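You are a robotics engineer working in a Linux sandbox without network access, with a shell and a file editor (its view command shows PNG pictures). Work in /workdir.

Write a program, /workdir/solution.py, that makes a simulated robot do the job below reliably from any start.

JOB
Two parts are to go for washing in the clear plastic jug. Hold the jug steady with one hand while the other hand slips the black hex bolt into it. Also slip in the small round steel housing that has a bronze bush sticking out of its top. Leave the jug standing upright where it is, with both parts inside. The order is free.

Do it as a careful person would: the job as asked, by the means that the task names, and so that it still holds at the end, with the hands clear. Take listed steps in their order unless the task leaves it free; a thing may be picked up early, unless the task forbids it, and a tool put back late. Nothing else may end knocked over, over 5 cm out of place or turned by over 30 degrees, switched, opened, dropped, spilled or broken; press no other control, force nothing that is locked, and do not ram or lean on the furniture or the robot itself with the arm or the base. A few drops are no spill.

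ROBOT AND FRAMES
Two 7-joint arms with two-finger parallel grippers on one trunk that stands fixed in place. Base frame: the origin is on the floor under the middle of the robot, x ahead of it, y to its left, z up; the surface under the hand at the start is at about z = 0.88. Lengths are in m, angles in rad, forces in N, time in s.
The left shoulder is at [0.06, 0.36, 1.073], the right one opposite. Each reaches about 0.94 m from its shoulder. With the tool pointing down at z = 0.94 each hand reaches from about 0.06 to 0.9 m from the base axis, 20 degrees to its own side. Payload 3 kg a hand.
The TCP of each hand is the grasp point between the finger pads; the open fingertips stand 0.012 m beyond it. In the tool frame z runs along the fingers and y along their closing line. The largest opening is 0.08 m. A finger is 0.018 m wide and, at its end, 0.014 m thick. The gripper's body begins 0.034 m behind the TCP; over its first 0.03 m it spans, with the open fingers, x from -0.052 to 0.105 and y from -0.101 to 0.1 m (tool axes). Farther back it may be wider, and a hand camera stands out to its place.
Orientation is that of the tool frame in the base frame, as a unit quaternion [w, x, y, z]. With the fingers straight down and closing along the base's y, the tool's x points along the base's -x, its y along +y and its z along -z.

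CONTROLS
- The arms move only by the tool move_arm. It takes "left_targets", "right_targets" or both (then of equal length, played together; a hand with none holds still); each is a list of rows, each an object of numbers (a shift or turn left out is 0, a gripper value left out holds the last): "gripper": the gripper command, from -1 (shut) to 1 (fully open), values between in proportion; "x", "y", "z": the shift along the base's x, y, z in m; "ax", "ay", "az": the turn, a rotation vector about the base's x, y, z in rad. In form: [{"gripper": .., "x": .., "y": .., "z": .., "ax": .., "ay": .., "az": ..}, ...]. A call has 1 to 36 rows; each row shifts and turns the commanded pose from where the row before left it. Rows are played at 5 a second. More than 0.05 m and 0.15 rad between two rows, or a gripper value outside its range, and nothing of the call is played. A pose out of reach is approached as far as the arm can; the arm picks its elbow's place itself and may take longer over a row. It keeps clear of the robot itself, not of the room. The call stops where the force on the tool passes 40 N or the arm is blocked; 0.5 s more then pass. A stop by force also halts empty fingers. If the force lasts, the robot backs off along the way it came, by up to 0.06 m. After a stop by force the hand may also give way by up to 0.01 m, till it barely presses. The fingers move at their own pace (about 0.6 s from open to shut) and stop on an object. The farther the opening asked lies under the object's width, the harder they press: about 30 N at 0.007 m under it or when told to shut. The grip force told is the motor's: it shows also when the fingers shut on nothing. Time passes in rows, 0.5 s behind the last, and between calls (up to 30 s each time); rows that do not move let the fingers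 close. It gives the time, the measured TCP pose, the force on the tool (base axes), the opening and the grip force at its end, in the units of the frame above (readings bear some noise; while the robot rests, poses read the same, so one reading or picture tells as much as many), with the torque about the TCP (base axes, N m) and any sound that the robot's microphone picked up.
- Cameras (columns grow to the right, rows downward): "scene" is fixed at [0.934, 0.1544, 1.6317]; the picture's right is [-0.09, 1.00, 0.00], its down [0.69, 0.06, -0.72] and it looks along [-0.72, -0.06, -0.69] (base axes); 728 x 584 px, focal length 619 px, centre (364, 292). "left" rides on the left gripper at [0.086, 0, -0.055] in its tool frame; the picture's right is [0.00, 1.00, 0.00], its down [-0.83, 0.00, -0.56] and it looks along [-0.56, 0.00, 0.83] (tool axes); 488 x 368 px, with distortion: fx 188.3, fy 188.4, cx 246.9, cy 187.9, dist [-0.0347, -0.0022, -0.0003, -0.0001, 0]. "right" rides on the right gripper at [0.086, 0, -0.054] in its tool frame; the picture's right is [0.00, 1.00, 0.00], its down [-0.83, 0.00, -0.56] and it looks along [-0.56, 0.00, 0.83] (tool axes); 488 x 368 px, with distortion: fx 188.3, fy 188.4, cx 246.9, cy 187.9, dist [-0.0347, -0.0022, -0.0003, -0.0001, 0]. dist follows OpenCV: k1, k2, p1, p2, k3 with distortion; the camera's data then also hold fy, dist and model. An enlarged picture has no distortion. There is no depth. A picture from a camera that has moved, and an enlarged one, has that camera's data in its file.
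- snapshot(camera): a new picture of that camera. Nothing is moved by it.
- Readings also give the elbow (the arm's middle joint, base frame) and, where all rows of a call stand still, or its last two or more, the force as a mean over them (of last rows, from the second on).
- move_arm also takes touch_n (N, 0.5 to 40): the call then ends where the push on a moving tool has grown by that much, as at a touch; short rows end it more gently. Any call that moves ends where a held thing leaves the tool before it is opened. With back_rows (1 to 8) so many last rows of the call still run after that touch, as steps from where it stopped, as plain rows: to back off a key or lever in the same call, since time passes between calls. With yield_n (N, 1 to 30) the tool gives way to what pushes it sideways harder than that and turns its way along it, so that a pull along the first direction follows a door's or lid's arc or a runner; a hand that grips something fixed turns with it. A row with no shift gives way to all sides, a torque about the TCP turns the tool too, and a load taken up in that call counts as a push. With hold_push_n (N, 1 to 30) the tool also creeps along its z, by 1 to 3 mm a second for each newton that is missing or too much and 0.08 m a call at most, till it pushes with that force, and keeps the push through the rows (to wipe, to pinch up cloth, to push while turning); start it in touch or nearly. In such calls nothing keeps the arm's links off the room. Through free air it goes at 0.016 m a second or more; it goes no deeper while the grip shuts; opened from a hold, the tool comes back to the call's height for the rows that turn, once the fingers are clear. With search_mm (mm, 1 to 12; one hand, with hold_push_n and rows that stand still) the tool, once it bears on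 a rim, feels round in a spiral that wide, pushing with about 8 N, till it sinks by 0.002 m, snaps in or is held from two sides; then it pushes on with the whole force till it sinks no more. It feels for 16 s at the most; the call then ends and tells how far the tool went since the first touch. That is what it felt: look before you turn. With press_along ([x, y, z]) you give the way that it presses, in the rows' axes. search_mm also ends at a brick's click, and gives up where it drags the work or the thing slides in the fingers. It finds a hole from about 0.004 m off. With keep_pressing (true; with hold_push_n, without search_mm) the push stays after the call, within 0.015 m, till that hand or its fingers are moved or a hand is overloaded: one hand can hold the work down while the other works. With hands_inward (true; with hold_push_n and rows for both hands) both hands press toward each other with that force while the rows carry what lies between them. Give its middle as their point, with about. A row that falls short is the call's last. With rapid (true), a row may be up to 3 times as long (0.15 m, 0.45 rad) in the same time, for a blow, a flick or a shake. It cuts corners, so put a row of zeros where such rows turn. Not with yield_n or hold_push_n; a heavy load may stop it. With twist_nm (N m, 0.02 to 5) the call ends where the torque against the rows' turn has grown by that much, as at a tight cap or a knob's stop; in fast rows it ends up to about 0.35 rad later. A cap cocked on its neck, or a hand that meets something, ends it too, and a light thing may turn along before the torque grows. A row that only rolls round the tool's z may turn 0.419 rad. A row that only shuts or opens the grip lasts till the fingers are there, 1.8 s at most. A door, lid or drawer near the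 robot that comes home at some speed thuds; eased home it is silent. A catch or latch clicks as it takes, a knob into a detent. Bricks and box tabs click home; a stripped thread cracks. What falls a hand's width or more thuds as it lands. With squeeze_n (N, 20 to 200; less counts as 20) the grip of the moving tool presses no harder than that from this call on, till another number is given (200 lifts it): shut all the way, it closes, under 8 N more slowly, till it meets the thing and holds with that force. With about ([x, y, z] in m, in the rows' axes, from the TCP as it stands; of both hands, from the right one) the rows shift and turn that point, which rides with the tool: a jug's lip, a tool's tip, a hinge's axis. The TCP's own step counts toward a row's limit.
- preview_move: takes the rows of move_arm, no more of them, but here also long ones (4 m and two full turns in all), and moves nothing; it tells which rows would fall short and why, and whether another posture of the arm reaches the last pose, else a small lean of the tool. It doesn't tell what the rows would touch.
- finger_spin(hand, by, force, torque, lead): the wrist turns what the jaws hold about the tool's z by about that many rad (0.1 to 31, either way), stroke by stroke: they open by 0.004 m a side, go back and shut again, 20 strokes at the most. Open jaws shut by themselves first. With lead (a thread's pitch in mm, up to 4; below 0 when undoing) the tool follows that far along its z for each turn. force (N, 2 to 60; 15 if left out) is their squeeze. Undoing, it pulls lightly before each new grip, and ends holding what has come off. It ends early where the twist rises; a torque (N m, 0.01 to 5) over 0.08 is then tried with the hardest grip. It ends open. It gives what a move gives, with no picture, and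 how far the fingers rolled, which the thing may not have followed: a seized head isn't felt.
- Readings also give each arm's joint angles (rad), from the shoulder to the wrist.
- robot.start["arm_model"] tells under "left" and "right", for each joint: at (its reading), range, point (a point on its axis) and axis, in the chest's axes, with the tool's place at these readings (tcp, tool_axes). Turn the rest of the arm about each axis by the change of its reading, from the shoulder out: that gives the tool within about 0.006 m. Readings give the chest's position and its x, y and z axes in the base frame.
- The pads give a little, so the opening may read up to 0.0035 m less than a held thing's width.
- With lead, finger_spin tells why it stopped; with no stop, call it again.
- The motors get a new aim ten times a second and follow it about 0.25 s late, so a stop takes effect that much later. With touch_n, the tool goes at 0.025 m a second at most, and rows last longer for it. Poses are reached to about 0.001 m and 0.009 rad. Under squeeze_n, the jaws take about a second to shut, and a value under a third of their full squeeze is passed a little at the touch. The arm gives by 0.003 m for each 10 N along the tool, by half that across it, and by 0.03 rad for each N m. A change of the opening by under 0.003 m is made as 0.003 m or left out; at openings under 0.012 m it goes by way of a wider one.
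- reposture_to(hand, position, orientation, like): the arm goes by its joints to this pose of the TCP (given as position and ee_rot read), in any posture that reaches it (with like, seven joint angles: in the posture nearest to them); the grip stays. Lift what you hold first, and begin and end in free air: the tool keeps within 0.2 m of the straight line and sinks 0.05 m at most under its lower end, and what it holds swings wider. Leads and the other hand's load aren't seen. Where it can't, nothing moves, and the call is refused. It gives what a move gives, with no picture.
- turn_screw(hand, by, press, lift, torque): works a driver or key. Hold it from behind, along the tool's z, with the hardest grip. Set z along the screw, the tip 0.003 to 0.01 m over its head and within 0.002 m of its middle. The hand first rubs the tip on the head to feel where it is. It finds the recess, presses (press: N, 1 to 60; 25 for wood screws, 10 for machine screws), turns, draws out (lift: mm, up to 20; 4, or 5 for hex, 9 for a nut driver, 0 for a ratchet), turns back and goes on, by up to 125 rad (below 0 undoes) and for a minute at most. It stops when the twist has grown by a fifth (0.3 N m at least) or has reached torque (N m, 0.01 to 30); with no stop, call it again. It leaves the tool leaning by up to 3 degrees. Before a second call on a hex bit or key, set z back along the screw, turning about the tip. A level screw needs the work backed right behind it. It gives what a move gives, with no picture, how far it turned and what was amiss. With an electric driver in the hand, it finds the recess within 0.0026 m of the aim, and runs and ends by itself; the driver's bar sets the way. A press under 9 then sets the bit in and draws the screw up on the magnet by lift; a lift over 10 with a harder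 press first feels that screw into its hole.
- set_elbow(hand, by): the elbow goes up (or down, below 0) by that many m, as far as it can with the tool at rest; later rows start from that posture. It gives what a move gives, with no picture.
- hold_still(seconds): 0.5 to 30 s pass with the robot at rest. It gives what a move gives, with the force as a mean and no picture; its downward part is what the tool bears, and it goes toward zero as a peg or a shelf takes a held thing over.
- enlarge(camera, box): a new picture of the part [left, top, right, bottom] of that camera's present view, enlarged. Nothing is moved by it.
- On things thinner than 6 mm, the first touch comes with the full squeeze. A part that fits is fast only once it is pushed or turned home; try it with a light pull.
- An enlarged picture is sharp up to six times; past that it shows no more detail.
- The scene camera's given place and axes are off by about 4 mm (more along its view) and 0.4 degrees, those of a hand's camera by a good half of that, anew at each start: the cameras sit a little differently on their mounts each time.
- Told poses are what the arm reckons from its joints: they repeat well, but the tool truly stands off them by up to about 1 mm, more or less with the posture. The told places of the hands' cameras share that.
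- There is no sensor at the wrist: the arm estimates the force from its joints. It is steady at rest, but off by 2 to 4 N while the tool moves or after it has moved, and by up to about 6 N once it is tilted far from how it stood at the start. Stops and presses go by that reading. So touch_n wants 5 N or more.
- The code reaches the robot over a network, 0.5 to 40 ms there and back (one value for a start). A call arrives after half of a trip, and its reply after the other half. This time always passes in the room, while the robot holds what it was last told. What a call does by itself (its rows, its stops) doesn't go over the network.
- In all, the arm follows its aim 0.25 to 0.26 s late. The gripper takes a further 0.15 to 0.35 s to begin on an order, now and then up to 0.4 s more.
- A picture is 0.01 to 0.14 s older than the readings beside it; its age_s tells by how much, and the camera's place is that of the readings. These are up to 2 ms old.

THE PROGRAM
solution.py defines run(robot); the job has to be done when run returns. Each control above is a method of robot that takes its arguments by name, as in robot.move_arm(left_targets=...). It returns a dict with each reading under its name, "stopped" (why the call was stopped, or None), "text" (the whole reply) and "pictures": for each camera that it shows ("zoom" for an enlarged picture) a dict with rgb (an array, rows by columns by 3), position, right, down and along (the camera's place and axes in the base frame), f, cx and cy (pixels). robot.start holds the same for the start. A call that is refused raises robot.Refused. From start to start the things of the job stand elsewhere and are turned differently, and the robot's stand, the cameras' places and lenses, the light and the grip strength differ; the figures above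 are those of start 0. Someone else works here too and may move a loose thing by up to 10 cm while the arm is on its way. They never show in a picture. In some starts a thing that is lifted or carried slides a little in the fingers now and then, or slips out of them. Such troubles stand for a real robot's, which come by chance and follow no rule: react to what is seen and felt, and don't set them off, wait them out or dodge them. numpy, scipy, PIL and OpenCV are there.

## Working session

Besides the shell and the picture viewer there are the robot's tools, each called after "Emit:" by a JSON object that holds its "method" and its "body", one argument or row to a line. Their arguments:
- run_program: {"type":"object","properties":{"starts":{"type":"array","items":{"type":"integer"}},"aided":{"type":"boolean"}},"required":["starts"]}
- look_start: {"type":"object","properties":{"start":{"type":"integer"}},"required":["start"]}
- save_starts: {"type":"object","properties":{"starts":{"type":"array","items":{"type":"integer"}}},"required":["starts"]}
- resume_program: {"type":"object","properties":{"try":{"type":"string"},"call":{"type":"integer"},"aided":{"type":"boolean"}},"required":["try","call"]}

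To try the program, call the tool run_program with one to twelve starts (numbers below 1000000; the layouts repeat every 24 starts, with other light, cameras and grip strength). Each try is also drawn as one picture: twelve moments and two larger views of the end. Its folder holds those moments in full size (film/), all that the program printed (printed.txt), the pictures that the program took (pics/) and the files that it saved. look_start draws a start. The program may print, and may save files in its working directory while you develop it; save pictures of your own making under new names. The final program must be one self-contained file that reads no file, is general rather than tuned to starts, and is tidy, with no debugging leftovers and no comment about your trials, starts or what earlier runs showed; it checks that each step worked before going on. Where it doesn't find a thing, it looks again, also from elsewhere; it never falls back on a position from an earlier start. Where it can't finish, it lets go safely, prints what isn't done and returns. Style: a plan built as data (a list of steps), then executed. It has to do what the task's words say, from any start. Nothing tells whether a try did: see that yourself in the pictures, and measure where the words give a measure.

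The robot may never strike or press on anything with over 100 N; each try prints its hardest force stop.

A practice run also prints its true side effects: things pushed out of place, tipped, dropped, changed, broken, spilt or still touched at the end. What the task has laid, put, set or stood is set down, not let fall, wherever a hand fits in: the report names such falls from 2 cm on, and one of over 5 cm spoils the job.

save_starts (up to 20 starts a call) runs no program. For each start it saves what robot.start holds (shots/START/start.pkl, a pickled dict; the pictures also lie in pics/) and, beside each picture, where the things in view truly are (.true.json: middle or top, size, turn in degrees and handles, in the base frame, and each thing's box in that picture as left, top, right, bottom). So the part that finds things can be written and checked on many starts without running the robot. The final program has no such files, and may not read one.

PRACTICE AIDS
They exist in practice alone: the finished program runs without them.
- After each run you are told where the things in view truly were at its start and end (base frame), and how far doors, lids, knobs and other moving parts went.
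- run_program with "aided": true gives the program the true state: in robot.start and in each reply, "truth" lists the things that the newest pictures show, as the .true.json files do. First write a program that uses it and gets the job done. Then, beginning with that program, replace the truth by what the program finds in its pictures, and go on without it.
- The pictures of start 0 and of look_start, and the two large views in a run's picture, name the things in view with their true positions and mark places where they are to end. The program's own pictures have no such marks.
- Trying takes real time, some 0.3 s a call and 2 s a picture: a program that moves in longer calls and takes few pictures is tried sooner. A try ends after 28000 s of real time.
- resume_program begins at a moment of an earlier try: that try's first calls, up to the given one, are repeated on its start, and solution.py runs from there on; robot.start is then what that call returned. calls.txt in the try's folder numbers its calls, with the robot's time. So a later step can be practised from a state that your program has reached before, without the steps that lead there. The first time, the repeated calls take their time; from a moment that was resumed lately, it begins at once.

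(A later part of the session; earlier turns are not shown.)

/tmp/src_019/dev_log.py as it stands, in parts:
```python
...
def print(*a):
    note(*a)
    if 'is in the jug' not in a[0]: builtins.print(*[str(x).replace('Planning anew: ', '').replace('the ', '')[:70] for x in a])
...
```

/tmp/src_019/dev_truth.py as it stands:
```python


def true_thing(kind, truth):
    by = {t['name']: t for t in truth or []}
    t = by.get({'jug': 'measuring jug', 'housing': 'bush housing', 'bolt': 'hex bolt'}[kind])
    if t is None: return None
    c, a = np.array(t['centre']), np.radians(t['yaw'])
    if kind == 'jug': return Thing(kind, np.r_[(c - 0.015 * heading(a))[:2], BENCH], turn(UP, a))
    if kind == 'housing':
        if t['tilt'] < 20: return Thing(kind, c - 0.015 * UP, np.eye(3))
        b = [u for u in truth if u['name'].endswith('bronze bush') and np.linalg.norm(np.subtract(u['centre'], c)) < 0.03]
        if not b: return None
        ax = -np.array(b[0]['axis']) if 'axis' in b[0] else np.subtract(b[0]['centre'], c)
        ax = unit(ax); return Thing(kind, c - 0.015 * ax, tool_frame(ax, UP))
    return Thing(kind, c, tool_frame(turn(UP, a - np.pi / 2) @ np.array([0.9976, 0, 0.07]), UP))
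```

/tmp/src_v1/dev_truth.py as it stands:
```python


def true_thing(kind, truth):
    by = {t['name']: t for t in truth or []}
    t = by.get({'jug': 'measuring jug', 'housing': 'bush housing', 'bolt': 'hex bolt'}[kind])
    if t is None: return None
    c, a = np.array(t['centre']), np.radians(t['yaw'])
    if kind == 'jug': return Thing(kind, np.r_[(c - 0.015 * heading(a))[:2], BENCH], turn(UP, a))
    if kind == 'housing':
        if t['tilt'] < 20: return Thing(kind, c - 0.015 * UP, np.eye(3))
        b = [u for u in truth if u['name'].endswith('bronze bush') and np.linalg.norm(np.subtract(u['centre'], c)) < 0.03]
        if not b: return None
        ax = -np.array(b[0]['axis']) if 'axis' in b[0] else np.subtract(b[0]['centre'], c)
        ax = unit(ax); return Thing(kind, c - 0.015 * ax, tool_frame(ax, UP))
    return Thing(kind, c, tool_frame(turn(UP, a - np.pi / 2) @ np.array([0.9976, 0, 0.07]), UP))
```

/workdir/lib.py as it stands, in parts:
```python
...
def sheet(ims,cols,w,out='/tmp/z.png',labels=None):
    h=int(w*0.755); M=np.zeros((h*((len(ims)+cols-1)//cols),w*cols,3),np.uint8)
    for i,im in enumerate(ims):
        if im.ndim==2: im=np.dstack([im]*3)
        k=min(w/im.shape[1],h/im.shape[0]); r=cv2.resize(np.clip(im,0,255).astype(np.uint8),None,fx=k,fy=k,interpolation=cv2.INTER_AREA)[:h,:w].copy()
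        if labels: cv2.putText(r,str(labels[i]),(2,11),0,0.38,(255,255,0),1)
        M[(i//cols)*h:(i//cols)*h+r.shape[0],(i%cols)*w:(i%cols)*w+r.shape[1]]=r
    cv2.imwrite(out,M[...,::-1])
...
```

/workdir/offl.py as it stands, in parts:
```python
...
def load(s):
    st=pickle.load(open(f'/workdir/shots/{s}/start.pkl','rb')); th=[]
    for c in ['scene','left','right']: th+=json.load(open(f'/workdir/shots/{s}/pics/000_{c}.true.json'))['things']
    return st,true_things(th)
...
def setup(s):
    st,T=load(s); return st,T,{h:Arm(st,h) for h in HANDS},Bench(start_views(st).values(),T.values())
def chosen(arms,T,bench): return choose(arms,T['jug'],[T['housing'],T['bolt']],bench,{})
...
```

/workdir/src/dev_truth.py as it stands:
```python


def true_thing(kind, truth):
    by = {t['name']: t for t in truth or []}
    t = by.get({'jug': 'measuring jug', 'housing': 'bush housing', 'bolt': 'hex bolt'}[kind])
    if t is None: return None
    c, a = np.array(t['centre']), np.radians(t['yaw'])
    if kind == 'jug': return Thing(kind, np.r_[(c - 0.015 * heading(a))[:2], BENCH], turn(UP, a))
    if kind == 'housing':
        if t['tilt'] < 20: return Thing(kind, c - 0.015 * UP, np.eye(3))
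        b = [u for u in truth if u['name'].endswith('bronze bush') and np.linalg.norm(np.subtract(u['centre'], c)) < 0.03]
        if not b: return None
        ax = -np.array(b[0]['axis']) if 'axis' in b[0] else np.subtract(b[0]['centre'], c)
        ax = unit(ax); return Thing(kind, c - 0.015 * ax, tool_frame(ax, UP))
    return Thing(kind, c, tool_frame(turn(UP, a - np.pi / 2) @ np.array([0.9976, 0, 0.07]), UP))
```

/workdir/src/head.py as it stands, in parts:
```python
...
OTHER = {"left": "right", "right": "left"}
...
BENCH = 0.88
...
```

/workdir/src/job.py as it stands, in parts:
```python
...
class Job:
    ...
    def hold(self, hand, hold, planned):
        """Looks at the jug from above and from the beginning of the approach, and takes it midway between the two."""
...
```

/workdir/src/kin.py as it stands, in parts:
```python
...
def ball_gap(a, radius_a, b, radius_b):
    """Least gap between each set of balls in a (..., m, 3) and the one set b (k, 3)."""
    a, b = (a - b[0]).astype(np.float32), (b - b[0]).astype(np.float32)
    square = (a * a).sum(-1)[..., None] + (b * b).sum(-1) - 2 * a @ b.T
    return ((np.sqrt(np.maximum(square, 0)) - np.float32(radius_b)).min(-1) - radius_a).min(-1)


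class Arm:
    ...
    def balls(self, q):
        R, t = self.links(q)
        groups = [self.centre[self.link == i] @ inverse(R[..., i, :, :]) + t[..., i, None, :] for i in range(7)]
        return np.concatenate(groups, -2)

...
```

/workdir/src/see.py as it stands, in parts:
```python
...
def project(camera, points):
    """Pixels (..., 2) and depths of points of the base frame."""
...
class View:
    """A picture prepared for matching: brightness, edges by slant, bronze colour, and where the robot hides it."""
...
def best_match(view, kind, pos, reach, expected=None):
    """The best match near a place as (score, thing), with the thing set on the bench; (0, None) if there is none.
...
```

```bash
cd /workdir && cp solution.py good_038.txt; for s in 152 153; do sed -n '14,62p' runs/038_start$s/calls.txt | awk '{printf "%s:%s:%s ", $1,$2,$4}'; echo; ls runs/038_start$s/pics | grep png | tr '\n' ' '; echo; done; cat mont.py
```

```text
14:37.7:reposture_to 15:39.1:reposture_to 16:40.2:move_arm 17:40.2:enlarge 18:42.5:reposture_to 19:43.9:reposture_to 20:44.9:reposture_to 21:46.9:move_arm 22:46.9:enlarge 23:48.3:move_arm 24:51.2:move_arm 25:53.3:move_arm 26:54.8:reposture_to 27:56.3:reposture_to 28:57.4:move_arm 29:57.4:enlarge 30:59.4:move_arm 31:60.7:move_arm 32:60.7:enlarge 33:64.5:move_arm 34:66.6:move_arm 35:68.4:move_arm 36:70.3:move_arm 37:71.3:hold_still 38:71.3:snapshot 39:71.7:snapshot 40:71.9:snapshot 41:77.4:enlarge 42:78.3:enlarge 43:88.1:reposture_to 44:90.3:reposture_to 45:91.4:move_arm 46:91.4:enlarge 47:93.3:move_arm 48:94.6:move_arm 49:94.6:enlarge 50:98.2:move_arm 51:100.2:move_arm 52:101.3:move_arm 53:103.9:reposture_to 54:106.4:hold_still 55:107.9:move_arm 56:109.8:move_arm 57:110.9:hold_still 58:110.9:snapshot 59:111.2:snapshot 60:111.4:snapshot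 61:116.1:enlarge 62:116.9:enlarge 
000_left.png 000_right.png 000_scene.png 002_scene.png 003_left.png 004_right.png 005_zoom.png 006_zoom.png 007_zoom.png 009_zoom.png 011_zoom.png 012_zoom.png 013_zoom.png 015_zoom.png 016_zoom.png 021_zoom.png 027_zoom.png 036_zoom.png 039_zoom.png 047_scene.png 048_left.png 049_right.png 050_zoom.png 052_zoom.png 057_zoom.png 061_zoom.png 072_scene.png 073_left.png 074_right.png 075_zoom.png 076_zoom.png 081_zoom.png 084_zoom.png 094_scene.png 095_left.png 096_right.png 097_zoom.png 098_zoom.png 102_zoom.png 105_zoom.png 116_scene.png 117_left.png 118_right.png 119_zoom.png 120_zoom.png 124_zoom.png 127_zoom.png 136_zoom.png 137_zoom.png 143_zoom.png 147_zoom.png 150_zoom.png 157_zoom.png 158_zoom.png 164_zoom.png 171_zoom.png 172_zoom.png 
14:37.3:reposture_to 15:38.9:reposture_to 16:40.0:move_arm 17:40.0:enlarge 18:42.3:reposture_to 19:44.0:move_arm 20:44.0:enlarge 21:45.5:move_arm 22:48.4:move_arm 23:50.7:move_arm 24:52.1:reposture_to 25:53.3:move_arm 26:53.3:enlarge 27:55.1:move_arm 28:56.5:move_arm 29:56.5:enlarge 30:58.0:move_arm 31:61.0:move_arm 32:62.9:move_arm 33:64.8:move_arm 34:66.7:move_arm 35:67.8:hold_still 36:67.8:snapshot 37:68.1:snapshot 38:68.3:snapshot 39:73.7:enlarge 40:74.5:enlarge 41:75.2:enlarge 42:76.0:enlarge 43:76.7:enlarge 44:77.4:enlarge 45:85.9:reposture_to 46:87.0:move_arm 47:87.0:enlarge 48:88.8:move_arm 49:90.1:move_arm 50:90.1:enlarge 51:93.6:move_arm 52:95.8:move_arm 53:96.9:move_arm 54:98.7:reposture_to 55:99.5:reposture_to 56:100.6:reposture_to 57:101.7:reposture_to 58:102.8:reposture_to 59:104.2:reposture_to 60:105.5:reposture_to 61:105.5:enlarge 62:105.7:enlarge 
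000_left.png 000_right.png 000_scene.png 002_scene.png 003_left.png 004_right.png 005_zoom.png 006_zoom.png 007_zoom.png 009_zoom.png 011_zoom.png 012_zoom.png 013_zoom.png 015_zoom.png 016_zoom.png 021_zoom.png 025_zoom.png 032_zoom.png 036_zoom.png 045_scene.png 046_left.png 047_right.png 048_zoom.png 050_zoom.png 051_zoom.png 052_zoom.png 053_zoom.png 054_zoom.png 058_zoom.png 061_zoom.png 075_zoom.png 076_zoom.png 082_zoom.png 089_zoom.png 093_zoom.png 099_scene.png 100_left.png 101_right.png 102_zoom.png 103_zoom.png 104_zoom.png 105_zoom.png 107_zoom.png 108_zoom.png 109_zoom.png 110_zoom.png 116_zoom.png 120_zoom.png 128_zoom.png 129_zoom.png 135_zoom.png 142_zoom.png 
import sys,glob
from PIL import Image
def mont(fs,cols,w,out='/tmp/z.png'):
    ims=[Image.open(f).convert('RGB') for f in fs]; h=int(w*0.8)
    M=Image.new('RGB',(w*cols,h*((len(ims)+cols-1)//cols)))
    for i,im in enumerate(ims):
        im.thumbnail((w,h)) if im.width>=w else None
        if im.width<w and im.height<h:
            k=min(w/im.width,h/im.height); im=im.resize((int(im.width*k),int(im.height*k)),Image.BICUBIC)
        M.paste(im,((i%cols)*w,(i//cols)*h))
    M.save(out)
if __name__=='__main__': mont(sys.argv[3:],int(sys.argv[1]),int(sys.argv[2]))
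```

View /workdir/runs/038_start153/film.png

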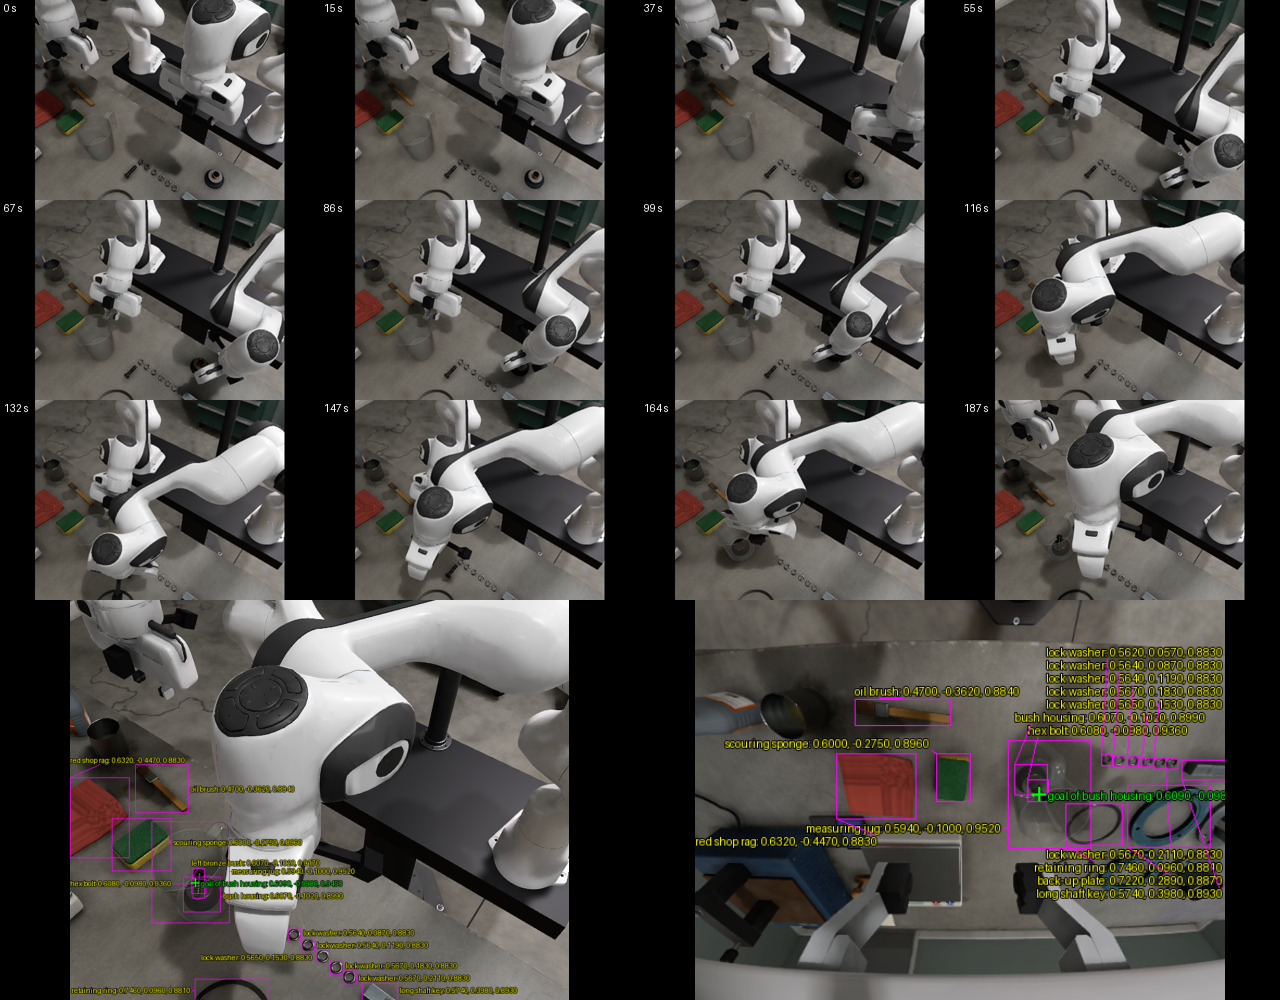

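```bash
cd /workdir && cat > tmiss.py <<'E'
exec(open('/workdir/lib.py').read())
from PIL import Image
ims=[];labs=[]
for s,names,guess in ((152,['036_zoom','039_zoom','048_left','057_zoom','061_zoom'],(0.496,0.333)),(153,['032_zoom','036_zoom','046_left','058_zoom','061_zoom'],(0.457,0.303))):
    for n in names:
        f=f'runs/038_start{s}/pics/{n}'; d=json.load(open(f+'.json')); p={k:(np.array(v) if isinstance(v,list) else v) for k,v in d.items()}; p['rgb']=np.array(Image.open(f+'.png').convert('RGB'))
        if s==152 and n=='036_zoom': print(list(d))
        try:
            pos=np.array([*guess,BENCH]); q=p
            if 'zoom' in n:
                k=min(1,project(p,pos)[1]/p['f']*1000/0.8); q=dict(p,rgb=cv2.resize(p['rgb'],None,fx=k,fy=k,interpolation=cv2.INTER_AREA),f=p['f']*k,cx=p['cx']*k,cy=p['cy']*k)
            sc,t=best_match(View(q,[]),'housing',pos,0.11); lab=f'{s} {n} {sc:.2f} {t.pos[:2].round(3)} {t.rot[2,2]:.1f}'
        except Exception as e: lab=f'{s} {n} {e}'
        print(lab); ims.append(p['rgb']); labs.append(lab)
sheet(ims,5,280,labels=labs)
E
python3 tmiss.py
```

```text
['position', 'right', 'down', 'along', 'f', 'cx', 'cy', 'age_s']
152 036_zoom 0.76 [0.497 0.335] 1.0
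152 039_zoom 0.79 [0.497 0.334] 1.0
152 048_left 0.79 [0.434 0.32 ] 1.0
152 057_zoom 0.79 [0.432 0.315] 1.0
152 061_zoom 0.77 [0.434 0.318] 1.0
153 032_zoom 0.88 [0.457 0.302] 1.0
153 036_zoom 0.85 [0.456 0.288] 1.0
153 046_left 0.89 [0.449 0.236] 1.0
153 058_zoom 0.92 [0.449 0.237] 1.0
153 061_zoom 0.86 [0.449 0.237] 1.0
```

View /tmp/z.png

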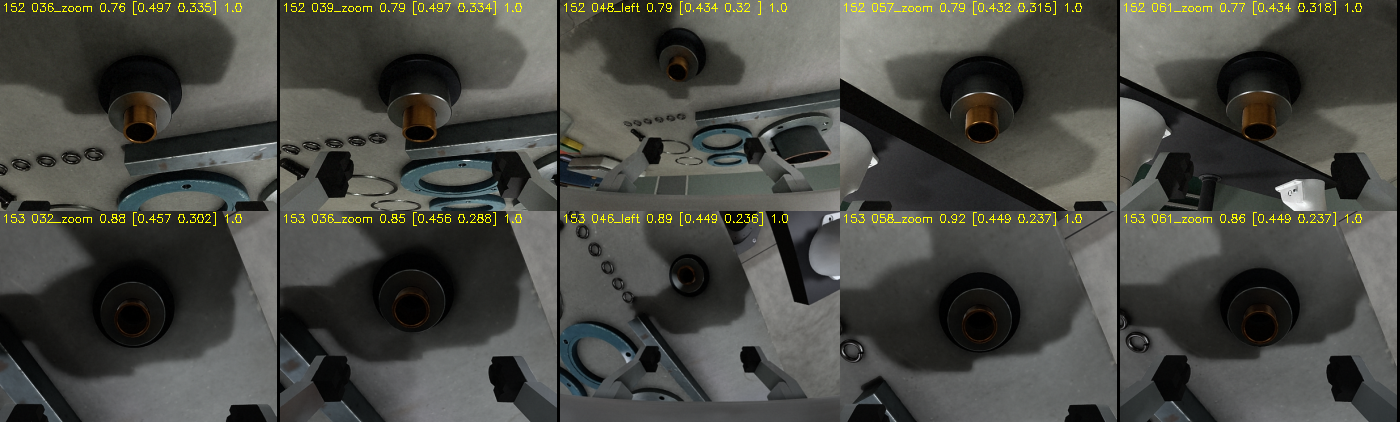

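Emit:
{"method": "run_program", "body": {
  "starts": [154,155,156,157,158,159,161,162]
}}

```text
start 154: the program ran to its end; ended at 304 s after 192 calls; force stops 0; side effects: none; picture: runs/039_start154/film.png
truly, at the start (base frame, m): measuring jug middle [0.749, -0.186, 0.952], turned -160.0 degrees; hex bolt middle [0.662, 0.002, 0.888], turned 89.0 degrees; bush housing middle [0.506, 0.026, 0.895], turned -111.0 degrees; left bronze bush middle [0.506, 0.026, 0.913], slid to 0.0 (shut 0.0, open 0.016); lock washer middle [0.615, 0.103, 0.883], turned -142.0 degrees; lock washer middle [0.617, 0.133, 0.883], turned 178.0 degrees; lock washer middle [0.614, 0.069, 0.883], turned 75.0 degrees; lock washer middle [0.617, 0.161, 0.883], turned 147.0 degrees; lock washer middle [0.614, 0.037, 0.883], turned 22.0 degrees; lock washer middle [0.612, 0.007, 0.883], turned -35.0 degrees; scouring sponge middle [0.65, -0.325, 0.896]
truly, at the end (base frame, m): measuring jug middle [0.749, -0.186, 0.952], turned -158.0 degrees; hex bolt middle [0.763, -0.182, 0.912], turned 12.0 degrees; bush housing middle [0.765, -0.184, 0.899], turned -76.0 degrees; scouring sponge middle [0.65, -0.325, 0.896]; lock washer middle [0.614, 0.037, 0.883], turned 22.0 degrees; lock washer middle [0.614, 0.069, 0.883], turned 75.0 degrees; lock washer middle [0.612, 0.007, 0.883], turned -35.0 degrees; lock washer middle [0.615, 0.103, 0.883], turned -142.0 degrees; oil brush middle [0.52, -0.412, 0.884], turned -98.0 degrees; lock washer middle [0.617, 0.133, 0.883], turned 178.0 degrees; lock washer middle [0.617, 0.161, 0.883], turned 147.0 degrees; retaining ring middle [0.796, 0.046, 0.881], turned 90.0 degrees; red shop rag middle [0.682, -0.497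, 0.883], its own corners [[0.754, -0.586, 0.883], [0.77, -0.429, 0.883], [0.614, -0.412, 0.886], [0.598, -0.568, 0.883]], 100% lying open; oil pot middle [0.51, -0.59, 0.917], turned 90.0 degrees; left bronze bush middle [0.765, -0.184, 0.917], slid to 0.0 (shut 0.0, open 0.016); back-up plate middle [0.772, 0.239, 0.887], turned 90.0 degrees
truly, parts that move: left bronze bush slides from 0 (shut) to 16 (open) mm: 0 at the start, 0 to 0 on the way, 0 at the end; degreaser spray trigger turns from 0 (shut) to 20 (open) degrees: -0 at the start, -0 to -0 on the way, -0 at the end
Planning anew: the right hand did not get to the housing.
Planning anew: the right hand did not get to the housing.
Planning anew: the right hand did not get to the housing.
Planning anew: the left hand was stopped on its way.
Planning anew: the housing has slipped in the left hand.
Planning anew: the housing has slipped in the left hand.
The housing is in the jug.
The bolt is in the jug.

start 155: the program ran to its end; ended at 119 s after 74 calls; force stops 0; side effects: none; picture: runs/039_start155/film.png
truly, at the start (base frame, m): measuring jug middle [0.701, -0.114, 0.952], turned 150.0 degrees; hex bolt middle [0.562, 0.052, 0.888], turned 89.0 degrees; bush housing middle [0.385, 0.173, 0.895], turned -109.0 degrees; scouring sponge middle [0.55, -0.275, 0.896]; left bronze bush middle [0.385, 0.173, 0.913], slid to 0.0 (shut 0.0, open 0.016)
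truly, at the end (base frame, m): measuring jug middle [0.7, -0.115, 0.952], turned 151.0 degrees; hex bolt middle [0.729, -0.142, 0.935], turned 18.0 degrees; bush housing middle [0.708, -0.113, 0.899], turned -4.0 degrees; scouring sponge middle [0.55, -0.275, 0.896]; retaining ring middle [0.696, 0.096, 0.881], turned 90.0 degrees; red shop rag middle [0.582, -0.447, 0.883], its own corners [[0.654, -0.536, 0.883], [0.67, -0.379, 0.883], [0.514, -0.362, 0.886], [0.498, -0.518, 0.883]], 100% lying open; lock washer middle [0.515, 0.153, 0.883], turned -142.0 degrees; lock washer middle [0.517, 0.183, 0.883], turned 178.0 degrees; back-up plate middle [0.672, 0.289, 0.887], turned 90.0 degrees; lock washer middle [0.514, 0.119, 0.883], turned 75.0 degrees; lock washer middle [0.517, 0.211, 0.883], turned 147.0 degrees; lock washer middle [0.514, 0.087, 0.883], turned 22.0 degrees; check scale middle [0.862, -0.38, 0.914], turned 90.0 degrees; lock washer middle [0.512, 0.057, 0.883], turned -35.0 degrees; left bronze bush middle [0.708, -0.113, 0.917], slid to 0.0 (shut 0.0, open 0.016); oil brush middle [0.42, -0.362, 0.884], turned -98.0 degrees
truly, parts that move: left bronze bush slides from 0 (shut) to 16 (open) mm: 0 at the start, 0 to 0 on the way, 0 at the end; scale tare key slides from 0 (shut) to 2 (open) mm: -0 at the start, -0 to -0 on the way, -0 at the end
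The housing is in the jug.
The bolt is in the jug.

start 156: the program ran to its end; ended at 313 s after 196 calls; force stops 0; side effects: none; picture: runs/039_start156/film.png
truly, at the start (base frame, m): measuring jug middle [0.743, -0.164, 0.952], turned -179.0 degrees; hex bolt middle [0.612, 0.002, 0.888], turned 89.0 degrees; bush housing middle [0.587, -0.161, 0.895], turned -130.0 degrees; scouring sponge middle [0.6, -0.325, 0.896]; lock washer middle [0.567, 0.133, 0.883], turned 178.0 degrees; oil brush middle [0.47, -0.412, 0.884], turned -98.0 degrees; lock washer middle [0.567, 0.161, 0.883], turned 147.0 degrees; lock washer middle [0.565, 0.103, 0.883], turned -142.0 degrees; lock washer middle [0.564, 0.069, 0.883], turned 75.0 degrees; red shop rag middle [0.632, -0.497, 0.883], its own corners [[0.704, -0.586, 0.883], [0.72, -0.429, 0.883], [0.564, -0.412, 0.886], [0.548, -0.568, 0.883]], 100% lying open; lock washer middle [0.564, 0.037, 0.883], turned 22.0 degrees; lock washer middle [0.562, 0.007, 0.883], turned -35.0 degrees; oil pot middle [0.46, -0.59, 0.917], turned 90.0 degrees; left bronze bush middle [0.587, -0.161, 0.913], slid to 0.0 (shut 0.0, open 0.016); long shaft key middle [0.574, 0.348, 0.893], turned 89.0 degrees; back-up plate middle [0.722, 0.239, 0.887], turned 90.0 degrees
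truly, at the end (base frame, m): measuring jug middle [0.743, -0.166, 0.952], turned -178.0 degrees; hex bolt middle [0.758, -0.167, 0.936], turned 60.0 degrees; bush housing middle [0.759, -0.167, 0.899], turned 69.0 degrees; lock washer middle [0.564, 0.037, 0.883], turned 22.0 degrees; lock washer middle [0.564, 0.069, 0.883], turned 75.0 degrees; red shop rag middle [0.632, -0.497, 0.883], its own corners [[0.704, -0.586, 0.883], [0.72, -0.429, 0.883], [0.564, -0.412, 0.886], [0.548, -0.568, 0.883]], 100% lying open; lock washer middle [0.562, 0.007, 0.883], turned -35.0 degrees; lock washer middle [0.565, 0.103, 0.883], turned -142.0 degrees; scouring sponge middle [0.6, -0.325, 0.896]; lock washer middle [0.567, 0.133, 0.883], turned 178.0 degrees; lock washer middle [0.567, 0.161, 0.883], turned 147.0 degrees; oil brush middle [0.47, -0.412, 0.884], turned -98.0 degrees; oil pot middle [0.46, -0.59, 0.917], turned 90.0 degrees; retaining ring middle [0.746, 0.046, 0.881], turned 90.0 degrees; ink pad middle [0.77, -0.63, 0.888], turned 180.0 degrees; check scale middle [0.912, -0.43, 0.914], turned 90.0 degrees
truly, parts that move: left bronze bush slides from 0 (shut) to 16 (open) mm: 0 at the start, 0 to 0 on the way, 0 at the end
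Planning anew: the right hand does not see the housing in its place.
Planning anew: the housing has slipped in the right hand.
Planning anew: the housing has slipped in the right hand.
Planning anew: the housing has slipped in the right hand.
The housing is in the jug.
The bolt is in the jug.

start 157: the program ran to its end; ended at 201 s after 121 calls; force stops 0; side effects: none; picture: runs/039_start157/film.png
truly, at the start (base frame, m): measuring jug middle [0.751, -0.2, 0.952], turned -177.0 degrees; hex bolt middle [0.562, 0.002, 0.888], turned 89.0 degrees; bush housing middle [0.394, 0.212, 0.895], turned -22.0 degrees; scouring sponge middle [0.55, -0.325, 0.896]; left bronze bush middle [0.394, 0.212, 0.913], slid to 0.0 (shut 0.0, open 0.016); lock washer middle [0.517, 0.161, 0.883], turned 147.0 degrees; lock washer middle [0.517, 0.133, 0.883], turned 178.0 degrees; lock washer middle [0.515, 0.103, 0.883], turned -142.0 degrees; oil brush middle [0.42, -0.412, 0.884], turned -98.0 degrees; lock washer middle [0.514, 0.069, 0.883], turned 75.0 degrees; long shaft key middle [0.524, 0.348, 0.893], turned 89.0 degrees; lock washer middle [0.514, 0.037, 0.883], turned 22.0 degrees; back-up plate middle [0.672, 0.239, 0.887], turned 90.0 degrees; lock washer middle [0.512, 0.007, 0.883], turned -35.0 degrees; red shop rag middle [0.582, -0.497, 0.883], its own corners [[0.654, -0.586, 0.883], [0.67, -0.429, 0.883], [0.514, -0.412, 0.886], [0.498, -0.568, 0.883]], 100% lying open; retaining ring middle [0.696, 0.046, 0.881], turned 90.0 degrees
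truly, at the end (base frame, m): measuring jug middle [0.751, -0.203, 0.952], turned -173.0 degrees; hex bolt middle [0.788, -0.211, 0.938], turned 63.0 degrees; bush housing middle [0.777, -0.206, 0.899], turned -64.0 degrees; retaining ring middle [0.696, 0.046, 0.881], turned 90.0 degrees; red shop rag middle [0.582, -0.497, 0.883], its own corners [[0.654, -0.586, 0.883], [0.67, -0.429, 0.883], [0.514, -0.412, 0.886], [0.498, -0.568, 0.883]], 100% lying open; scouring sponge middle [0.55, -0.325, 0.896]; lock washer middle [0.514, 0.037, 0.883], turned 22.0 degrees; lock washer middle [0.514, 0.069, 0.883], turned 75.0 degrees; lock washer middle [0.512, 0.007, 0.883], turned -35.0 degrees; lock washer middle [0.515, 0.103, 0.883], turned -142.0 degrees; check scale middle [0.862, -0.43, 0.914], turned 90.0 degrees; lock washer middle [0.517, 0.133, 0.883], turned 178.0 degrees; lock washer middle [0.517, 0.161, 0.883], turned 147.0 degrees; ink pad middle [0.72, -0.63, 0.888], turned 180.0 degrees; back-up plate middle [0.672, 0.239, 0.887], turned 90.0 degrees; oil brush middle [0.42, -0.412, 0.884], turned -98.0 degrees
truly, parts that move: left bronze bush slides from 0 (shut) to 16 (open) mm: 0 at the start, 0 to 0 on the way, 0 at the end; scale tare key slides from 0 (shut) to 2 (open) mm: -0 at the start, -0 to -0 on the way, -0 at the end; degreaser spray trigger turns from 0 (shut) to 20 (open) degrees: -0 at the start, -0 to -0 on the way, -0 at the end
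Planning anew: the housing has slipped in the right hand.
Planning anew: the left hand has no free way.
The housing is in the jug.
The bolt is in the jug.

start 158: the program ran to its end; ended at 165 s after 99 calls; force stops 0; side effects: none; picture: runs/039_start158/film.png
truly, at the start (base frame, m): measuring jug middle [0.525, -0.086, 0.952], turned 42.0 degrees; hex bolt middle [0.612, 0.052, 0.888], turned 89.0 degrees; bush housing middle [0.395, 0.17, 0.895], turned 27.0 degrees; lock washer middle [0.567, 0.211, 0.883], turned 147.0 degrees; left bronze bush middle [0.395, 0.17, 0.913], slid to 0.0 (shut 0.0, open 0.016); lock washer middle [0.567, 0.183, 0.883], turned 178.0 degrees; lock washer middle [0.565, 0.153, 0.883], turned -142.0 degrees; lock washer middle [0.564, 0.119, 0.883], turned 75.0 degrees; lock washer middle [0.564, 0.087, 0.883], turned 22.0 degrees; long shaft key middle [0.574, 0.398, 0.893], turned 89.0 degrees; lock washer middle [0.562, 0.057, 0.883], turned -35.0 degrees; back-up plate middle [0.722, 0.289, 0.887], turned 90.0 degrees; retaining ring middle [0.746, 0.096, 0.881], turned 90.0 degrees
truly, at the end (base frame, m): measuring jug middle [0.524, -0.086, 0.952], turned 43.0 degrees; hex bolt middle [0.514, -0.093, 0.936], turned 104.0 degrees; bush housing middle [0.516, -0.095, 0.899], turned -19.0 degrees; left bronze bush middle [0.516, -0.095, 0.917], slid to 0.0 (shut 0.0, open 0.016); scouring sponge middle [0.6, -0.275, 0.896]; lock washer middle [0.565, 0.153, 0.883], turned -142.0 degrees; lock washer middle [0.567, 0.183, 0.883], turned 178.0 degrees; lock washer middle [0.564, 0.119, 0.883], turned 75.0 degrees; lock washer middle [0.567, 0.211, 0.883], turned 147.0 degrees; lock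 washer middle [0.564, 0.087, 0.883], turned 22.0 degrees; oil brush middle [0.47, -0.362, 0.884], turned -98.0 degrees; retaining ring middle [0.746, 0.096, 0.881], turned 90.0 degrees; lock washer middle [0.562, 0.057, 0.883], turned -35.0 degrees; back-up plate middle [0.722, 0.289, 0.887], turned 90.0 degrees; long shaft key middle [0.574, 0.398, 0.893], turned 89.0 degrees; red shop rag middle [0.632, -0.447, 0.883], its own corners [[0.704, -0.536, 0.883], [0.72, -0.379, 0.883], [0.564, -0.362, 0.886], [0.548, -0.518, 0.883]], 100% lying open
truly, parts that move: left bronze bush slides from 0 (shut) to 16 (open) mm: 0 at the start, 0 to 0 on the way, 0 at the end; degreaser spray trigger turns from 0 (shut) to 20 (open) degrees: -0 at the start, -0 to -0 on the way, -0 at the end
Planning anew: the housing is not where it was.
The housing is in the jug.
The bolt is in the jug.

start 159: the program ran to its end; ended at 121 s after 73 calls; force stops 0; side effects: none; picture: runs/039_start159/film.png
truly, at the start (base frame, m): measuring jug middle [0.715, -0.119, 0.952], turned 159.0 degrees; hex bolt middle [0.562, 0.052, 0.888], turned 89.0 degrees; bush housing middle [0.379, 0.183, 0.895], turned 97.0 degrees; scouring sponge middle [0.55, -0.275, 0.896]; oil brush middle [0.42, -0.362, 0.884], turned -98.0 degrees; red shop rag middle [0.582, -0.447, 0.883], its own corners [[0.654, -0.536, 0.883], [0.67, -0.379, 0.883], [0.514, -0.362, 0.886], [0.498, -0.518, 0.883]], 100% lying open; left bronze bush middle [0.379, 0.183, 0.913], slid to 0.0 (shut 0.0, open 0.016); lock washer middle [0.517, 0.211, 0.883], turned 147.0 degrees; lock washer middle [0.517, 0.183, 0.883], turned 178.0 degrees; lock washer middle [0.515, 0.153, 0.883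], turned -142.0 degrees
truly, at the end (base frame, m): measuring jug middle [0.716, -0.119, 0.952], turned 160.0 degrees; hex bolt middle [0.752, -0.147, 0.897], turned 140.0 degrees; bush housing middle [0.725, -0.122, 0.899], turned -142.0 degrees; scouring sponge middle [0.55, -0.275, 0.896]; left bronze bush middle [0.725, -0.122, 0.917], slid to 0.0 (shut 0.0, open 0.016); retaining ring middle [0.696, 0.096, 0.881], turned 90.0 degrees; lock washer middle [0.515, 0.153, 0.883], turned -142.0 degrees; lock washer middle [0.517, 0.183, 0.883], turned 178.0 degrees; back-up plate middle [0.672, 0.289, 0.887], turned 90.0 degrees; lock washer middle [0.514, 0.119, 0.883], turned 75.0 degrees; lock washer middle [0.517, 0.211, 0.883], turned 147.0 degrees; lock washer middle [0.514, 0.087, 0.883], turned 22.0 degrees; lock washer middle [0.512, 0.057, 0.883], turned -35.0 degrees; check scale middle [0.862, -0.38, 0.914], turned 90.0 degrees; red shop rag middle [0.582, -0.447, 0.883], its own corners [[0.654, -0.536, 0.883], [0.67, -0.379, 0.883], [0.514, -0.362, 0.886], [0.498, -0.518, 0.883]], 100% lying open; oil brush middle [0.42, -0.362, 0.884], turned -98.0 degrees
truly, parts that move: left bronze bush slides from 0 (shut) to 16 (open) mm: 0 at the start, 0 to 0 on the way, 0 at the end; scale tare key slides from 0 (shut) to 2 (open) mm: -0 at the start, -0 to -0 on the way, -0 at the end; scale power key slides from 0 (shut) to 2 (open) mm: -0 at the start, -0 to -0 on the way, -0 at the end
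The housing is in the jug.
The bolt is in the jug.

start 161: the program ran to its end; ended at 155 s after 94 calls; force stops 0; side effects: none; picture: runs/039_start161/film.png
truly, at the start (base frame, m): measuring jug middle [0.636, -0.086, 0.952], turned -175.0 degrees; hex bolt middle [0.662, 0.102, 0.888], turned 89.0 degrees; bush housing middle [0.65, 0.042, 0.895], turned -176.0 degrees; oil brush middle [0.52, -0.312, 0.884], turned -98.0 degrees; scouring sponge middle [0.65, -0.225, 0.896]
truly, at the end (base frame, m): measuring jug middle [0.637, -0.086, 0.952], turned -175.0 degrees; hex bolt middle [0.622, -0.098, 0.896], turned 68.0 degrees; bush housing middle [0.655, -0.08, 0.899], turned 171.0 degrees; degreaser spray trigger middle [0.49, -0.659, 1.06], turned to -0.0 degrees (shut 0.0, open 20.0); degreaser spray middle [0.5, -0.63, 0.992], turned 70.0 degrees; oil pot middle [0.51, -0.49, 0.917], turned 90.0 degrees; lock washer middle [0.614, 0.137, 0.883], turned 22.0 degrees; lock washer middle [0.614, 0.169, 0.883], turned 75.0 degrees; lock washer middle [0.612, 0.107, 0.883], turned -35.0 degrees; lock washer middle [0.615, 0.203, 0.883], turned -142.0 degrees; lock washer middle [0.617, 0.233, 0.883], turned 178.0 degrees; lock washer middle [0.617, 0.261, 0.883], turned 147.0 degrees; red shop rag middle [0.682, -0.397, 0.883], its own corners [[0.754, -0.486, 0.883], [0.77, -0.329, 0.883], [0.614, -0.312, 0.886], [0.598, -0.468, 0.883]], 100% lying open; oil brush middle [0.52, -0.312, 0.884], turned -98.0 degrees; retaining ring middle [0.796, 0.146, 0.881], turned 90.0 degrees; left bronze bush middle [0.655, -0.08, 0.917], slid to 0.0 (shut 0.0, open 0.016)
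truly, parts that move: left bronze bush slides from 0 (shut) to 16 (open) mm: 0 at the start, 0 to 0 on the way, 0 at the end; degreaser spray trigger turns from 0 (shut) to 20 (open) degrees: -0 at the start, -0 to -0 on the way, -0 at the end
Planning anew: the left hand does not see the housing in its place.
The housing is in the jug.
The bolt is in the jug.

start 162: the program ran to its end; ended at 171 s after 108 calls; force stops 0; side effects: none; picture: runs/039_start162/film.png
truly, at the start (base frame, m): measuring jug middle [0.766, -0.12, 0.952], turned 175.0 degrees; hex bolt middle [0.662, 0.052, 0.888], turned 89.0 degrees; bush housing middle [0.502, -0.113, 0.895], turned 13.0 degrees; oil brush middle [0.52, -0.362, 0.884], turned -98.0 degrees; scouring sponge middle [0.65, -0.275, 0.896]; degreaser spray trigger middle [0.49, -0.709, 1.06], turned to -0.0 degrees (shut 0.0, open 20.0); oil pot middle [0.51, -0.54, 0.917], turned 90.0 degrees
truly, at the end (base frame, m): measuring jug middle [0.767, -0.117, 0.952], turned 172.0 degrees; hex bolt middle [0.781, -0.12, 0.936], turned 45.0 degrees; bush housing middle [0.782, -0.119, 0.899], turned 11.0 degrees; scouring sponge middle [0.65, -0.275, 0.896]; lock washer middle [0.612, 0.058, 0.883], turned -35.0 degrees; lock washer middle [0.614, 0.087, 0.883], turned 22.0 degrees; lock washer middle [0.614, 0.119, 0.883], turned 75.0 degrees; red shop rag middle [0.682, -0.447, 0.883], its own corners [[0.755, -0.536, 0.883], [0.77, -0.379, 0.883], [0.614, -0.361, 0.886], [0.598, -0.517, 0.883]], 100% lying open; lock washer middle [0.614, 0.153, 0.883], turned -142.0 degrees; oil brush middle [0.52, -0.362, 0.884], turned -98.0 degrees; lock washer middle [0.617, 0.184, 0.883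], turned 178.0 degrees; left bronze bush middle [0.782, -0.119, 0.917], slid to 0.0 (shut 0.0, open 0.016); lock washer middle [0.617, 0.212, 0.883], turned 147.0 degrees; retaining ring middle [0.796, 0.096, 0.881], turned 90.0 degrees; oil pot middle [0.51, -0.54, 0.917], turned 90.0 degrees; degreaser spray middle [0.5, -0.68, 0.992], turned 70.0 degrees
truly, parts that move: degreaser spray trigger turns from 0 (shut) to 20 (open) degrees: -0 at the start, -0 to -0 on the way, -0 at the end; left bronze bush slides from 0 (shut) to 16 (open) mm: 0 at the start, 0 to 0 on the way, 0 at the end
The housing is in the jug.
The bolt is in the jug.
```

```bash
cd /workdir && sed -n '14,110p' runs/039_start154/calls.txt | awk '{printf "%s:%s:%s ", $1,$2,substr($4,1,4)}'
```

```text
14:32.0:repo 15:33.5:repo 16:34.9:repo 17:36.0:move 18:36.0:enla 19:38.5:repo 20:39.6:repo 21:41.1:move 22:41.1:enla 23:42.4:move 24:45.3:move 25:48.0:move 26:50.0:repo 27:51.7:repo 28:53.6:move 29:53.6:enla 30:55.5:move 31:58.2:move 32:58.2:enla 33:59.7:move 34:61.0:move 35:62.0:hold 36:62.0:snap 37:62.4:snap 38:62.6:snap 39:67.1:enla 40:67.9:enla 41:73.9:repo 42:75.7:repo 43:77.7:repo 44:79.7:repo 45:80.8:move 46:80.8:enla 47:82.6:move 48:85.3:move 49:85.3:enla 50:86.7:move 51:88.0:move 52:89.0:hold 53:89.0:snap 54:89.4:snap 55:89.6:snap 56:94.3:enla 57:95.0:enla 58:95.7:enla 59:96.6:enla 60:97.2:enla 61:103.4:repo 62:107.8:move 63:108.9:move 64:108.9:enla 65:110.7:move 66:111.4:move 67:111.4:enla 68:112.8:move 69:113.6:move 70:114.6:hold 71:114.6:snap 72:114.9:snap 73:115.1:snap 74:120.1:enla 75:120.8:enla 76:127.9:repo 77:129.4:move 78:130.8:move 79:133.4:repo 80:135.0:repo 81:136.2:repo 82:137.6:repo 83:140.3:move 84:146.6:repo 85:148.4:repo 86:149.5:move 87:149.5:enla 88:152.1:repo 89:153.8:repo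 90:156.2:repo 91:157.9:repo 92:159.5:move 93:159.5:enla 94:160.9:move 95:163.8:move 96:166.3:move 97:169.2:repo 98:171.2:repo 99:172.8:move 100:172.8:enla 101:174.6:move 102:175.9:move 103:175.9:enla 104:179.6:move 105:181.3:move 106:182.4:move 107:185.0:hold 108:185.9:move 109:187.8:move 110:189.3:move 
```

View /workdir/runs/039_start154/film.png

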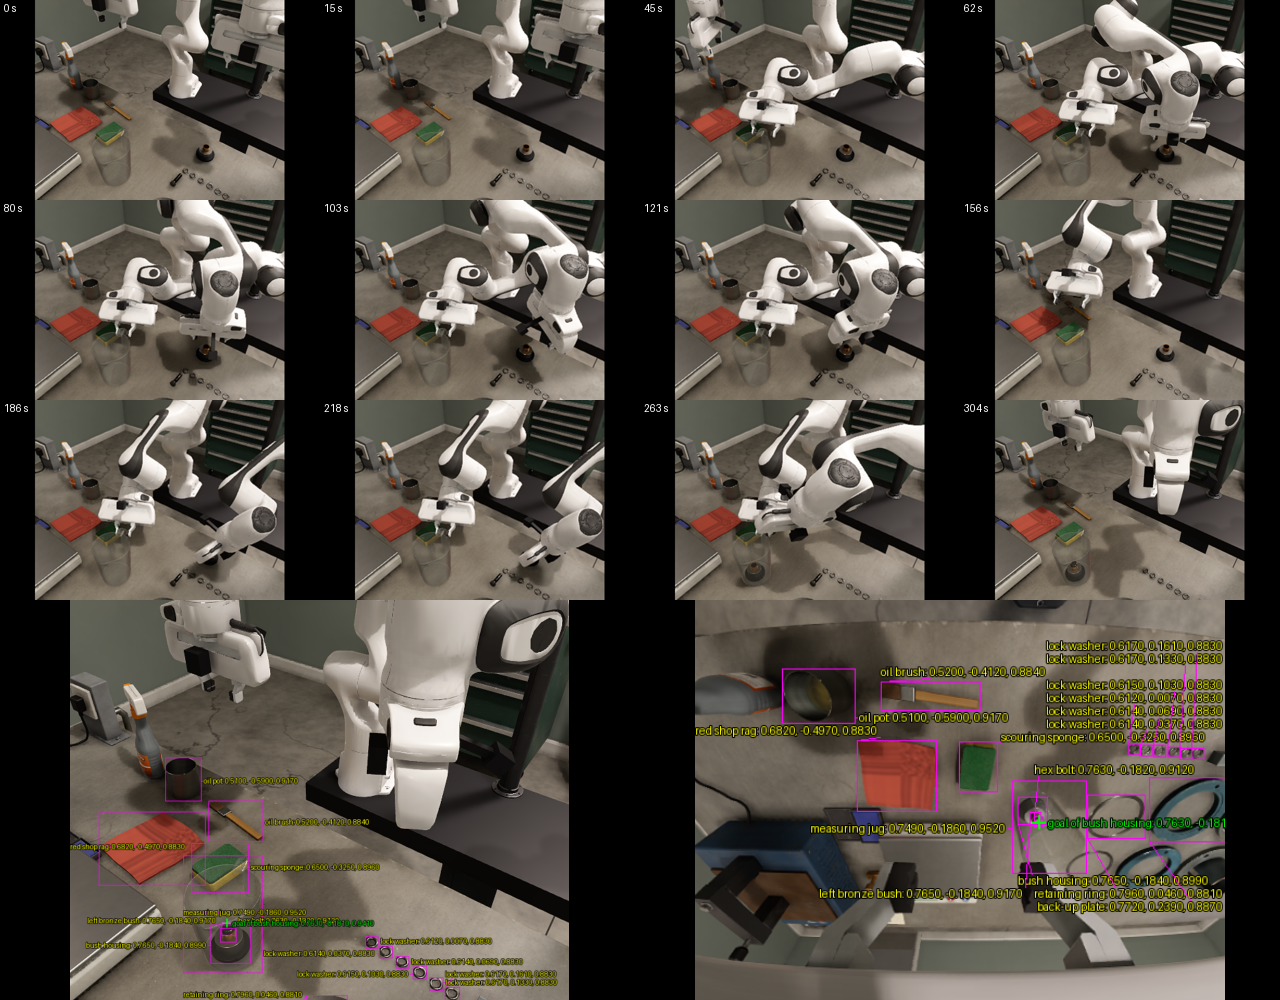

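```bash
cd /workdir && cat > solution.py <<'E'
def run(robot):
    for rows in ([{"z": -0.015}] * 3, [{"z": -0.015}] * 3):
        print({k: v for k, v in robot.preview_move(right_targets=rows).items() if k == 'text'})
        r = robot.move_arm(right_targets=rows)
        print(r["stopped"], r["text"][:260].replace("\n", " "), r["right_position"], r["right_force"], r["left_force"], r["right_joint angles"], r["left_joint angles"])
E
cat > tgap.py <<'E'
exec(open('/workdir/offl.py').read().split("if __name__")[0])
def gaps(arm, m, holder, hold):
    theirs, n = holder.balls(hold.q), arm.arm_balls; B = m.balls[None]
    hands = ball_gap(B[:, :, n:-2], arm.radius[n:-2], theirs[n:-2], holder.radius[n:-2]).min()
    ll = ball_gap(B[:, :, :n], arm.radius[:n], theirs[:n], holder.radius[:n]).min()
    lh = min(ball_gap(B[:, :, :n], arm.radius[:n], theirs[n:], holder.radius[n:]).min(), ball_gap(B[:, :, n:], arm.radius[n:], theirs[:n], holder.radius[:n]).min())
    return f'{1000*hands:.0f}/{1000*lh:.0f}/{1000*ll:.0f}'
for s in map(int, sys.argv[1:]):
    st, T, arms, bench = setup(s); hand, hold, er = chosen(arms, T, bench); arm = arms[OTHER[hand]]
    print(s, hand[0], f'w{hold.width*1000:.0f} {hold.cost + sum(e.cost for e in er):.1f}', *[f"| {'early' if e.early else gaps(arm, e.pick, arms[hand], hold)} {gaps(arm, e.drop, arms[hand], hold)}" for e in er], flush=True)
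E
(OMP_NUM_THREADS=1 python3 tgap.py $(seq 0 11) > a.txt & OMP_NUM_THREADS=1 python3 tgap.py $(seq 12 23) > b.txt; wait); echo "hand-hand/hand-link/link-link mm: pick drop"; cat a.txt b.txt
```

```text
hand-hand/hand-link/link-link mm: pick drop
0 l w22 2.5 | 101/44/32 32/46/112 | 185/96/141 42/74/151
1 r w22 6.1 | 184/195/208 32/53/96 | 44/54/71 32/57/95
2 l w22 5.4 | 51/42/55 30/53/80 | early 27/57/70
3 r w3 7.9 | 238/237/297 22/55/104 | 73/51/143 28/64/129
4 r w22 2.9 | 137/107/117 35/54/64 | 126/42/73 40/55/56
5 r w22 2.1 | 41/51/106 27/47/122 | 122/130/189 42/61/122
6 r w22 8.1 | 322/306/308 20/55/77 | 115/152/205 36/65/107
7 l w22 8.3 | early 30/47/112 | early 44/59/109
8 r w3 6.8 | 315/297/362 21/53/112 | 90/99/135 37/69/140
9 r w22 5.8 | 238/220/230 36/45/52 | 105/47/60 27/68/42
10 l w22 6.3 | 83/58/20 39/59/61 | early 31/39/75
11 r w3 6.5 | 334/343/368 22/57/109 | 158/169/229 35/84/135
12 l w22 8.9 | early 31/47/105 | early 43/58/93
13 l w22 8.5 | early 32/47/93 | early 39/54/78
14 l w22 4.8 | 71/86/47 37/74/123 | early 42/75/128
15 r w3 6.8 | 366/373/362 32/76/126 | 179/190/251 34/81/130
16 r w22 6.3 | 212/206/190 17/51/75 | 110/112/156 29/47/91
17 r w22 3.5 | 74/54/73 41/65/60 | 110/51/74 45/60/57
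18 l w22 8.8 | early 29/47/113 | early 27/43/105
19 l w22 6.8 | early 31/47/103 | 81/59/86 41/73/134
20 r w22 3.8 | 236/251/282 31/41/48 | 27/38/81 26/46/51
21 r w3 6.4 | 233/245/295 24/59/112 | 69/83/110 33/73/118
22 r w22 5.5 | 142/166/205 30/58/41 | early 35/55/72
23 l w3 13.9 | early 19/43/103 | early 32/73/140
```

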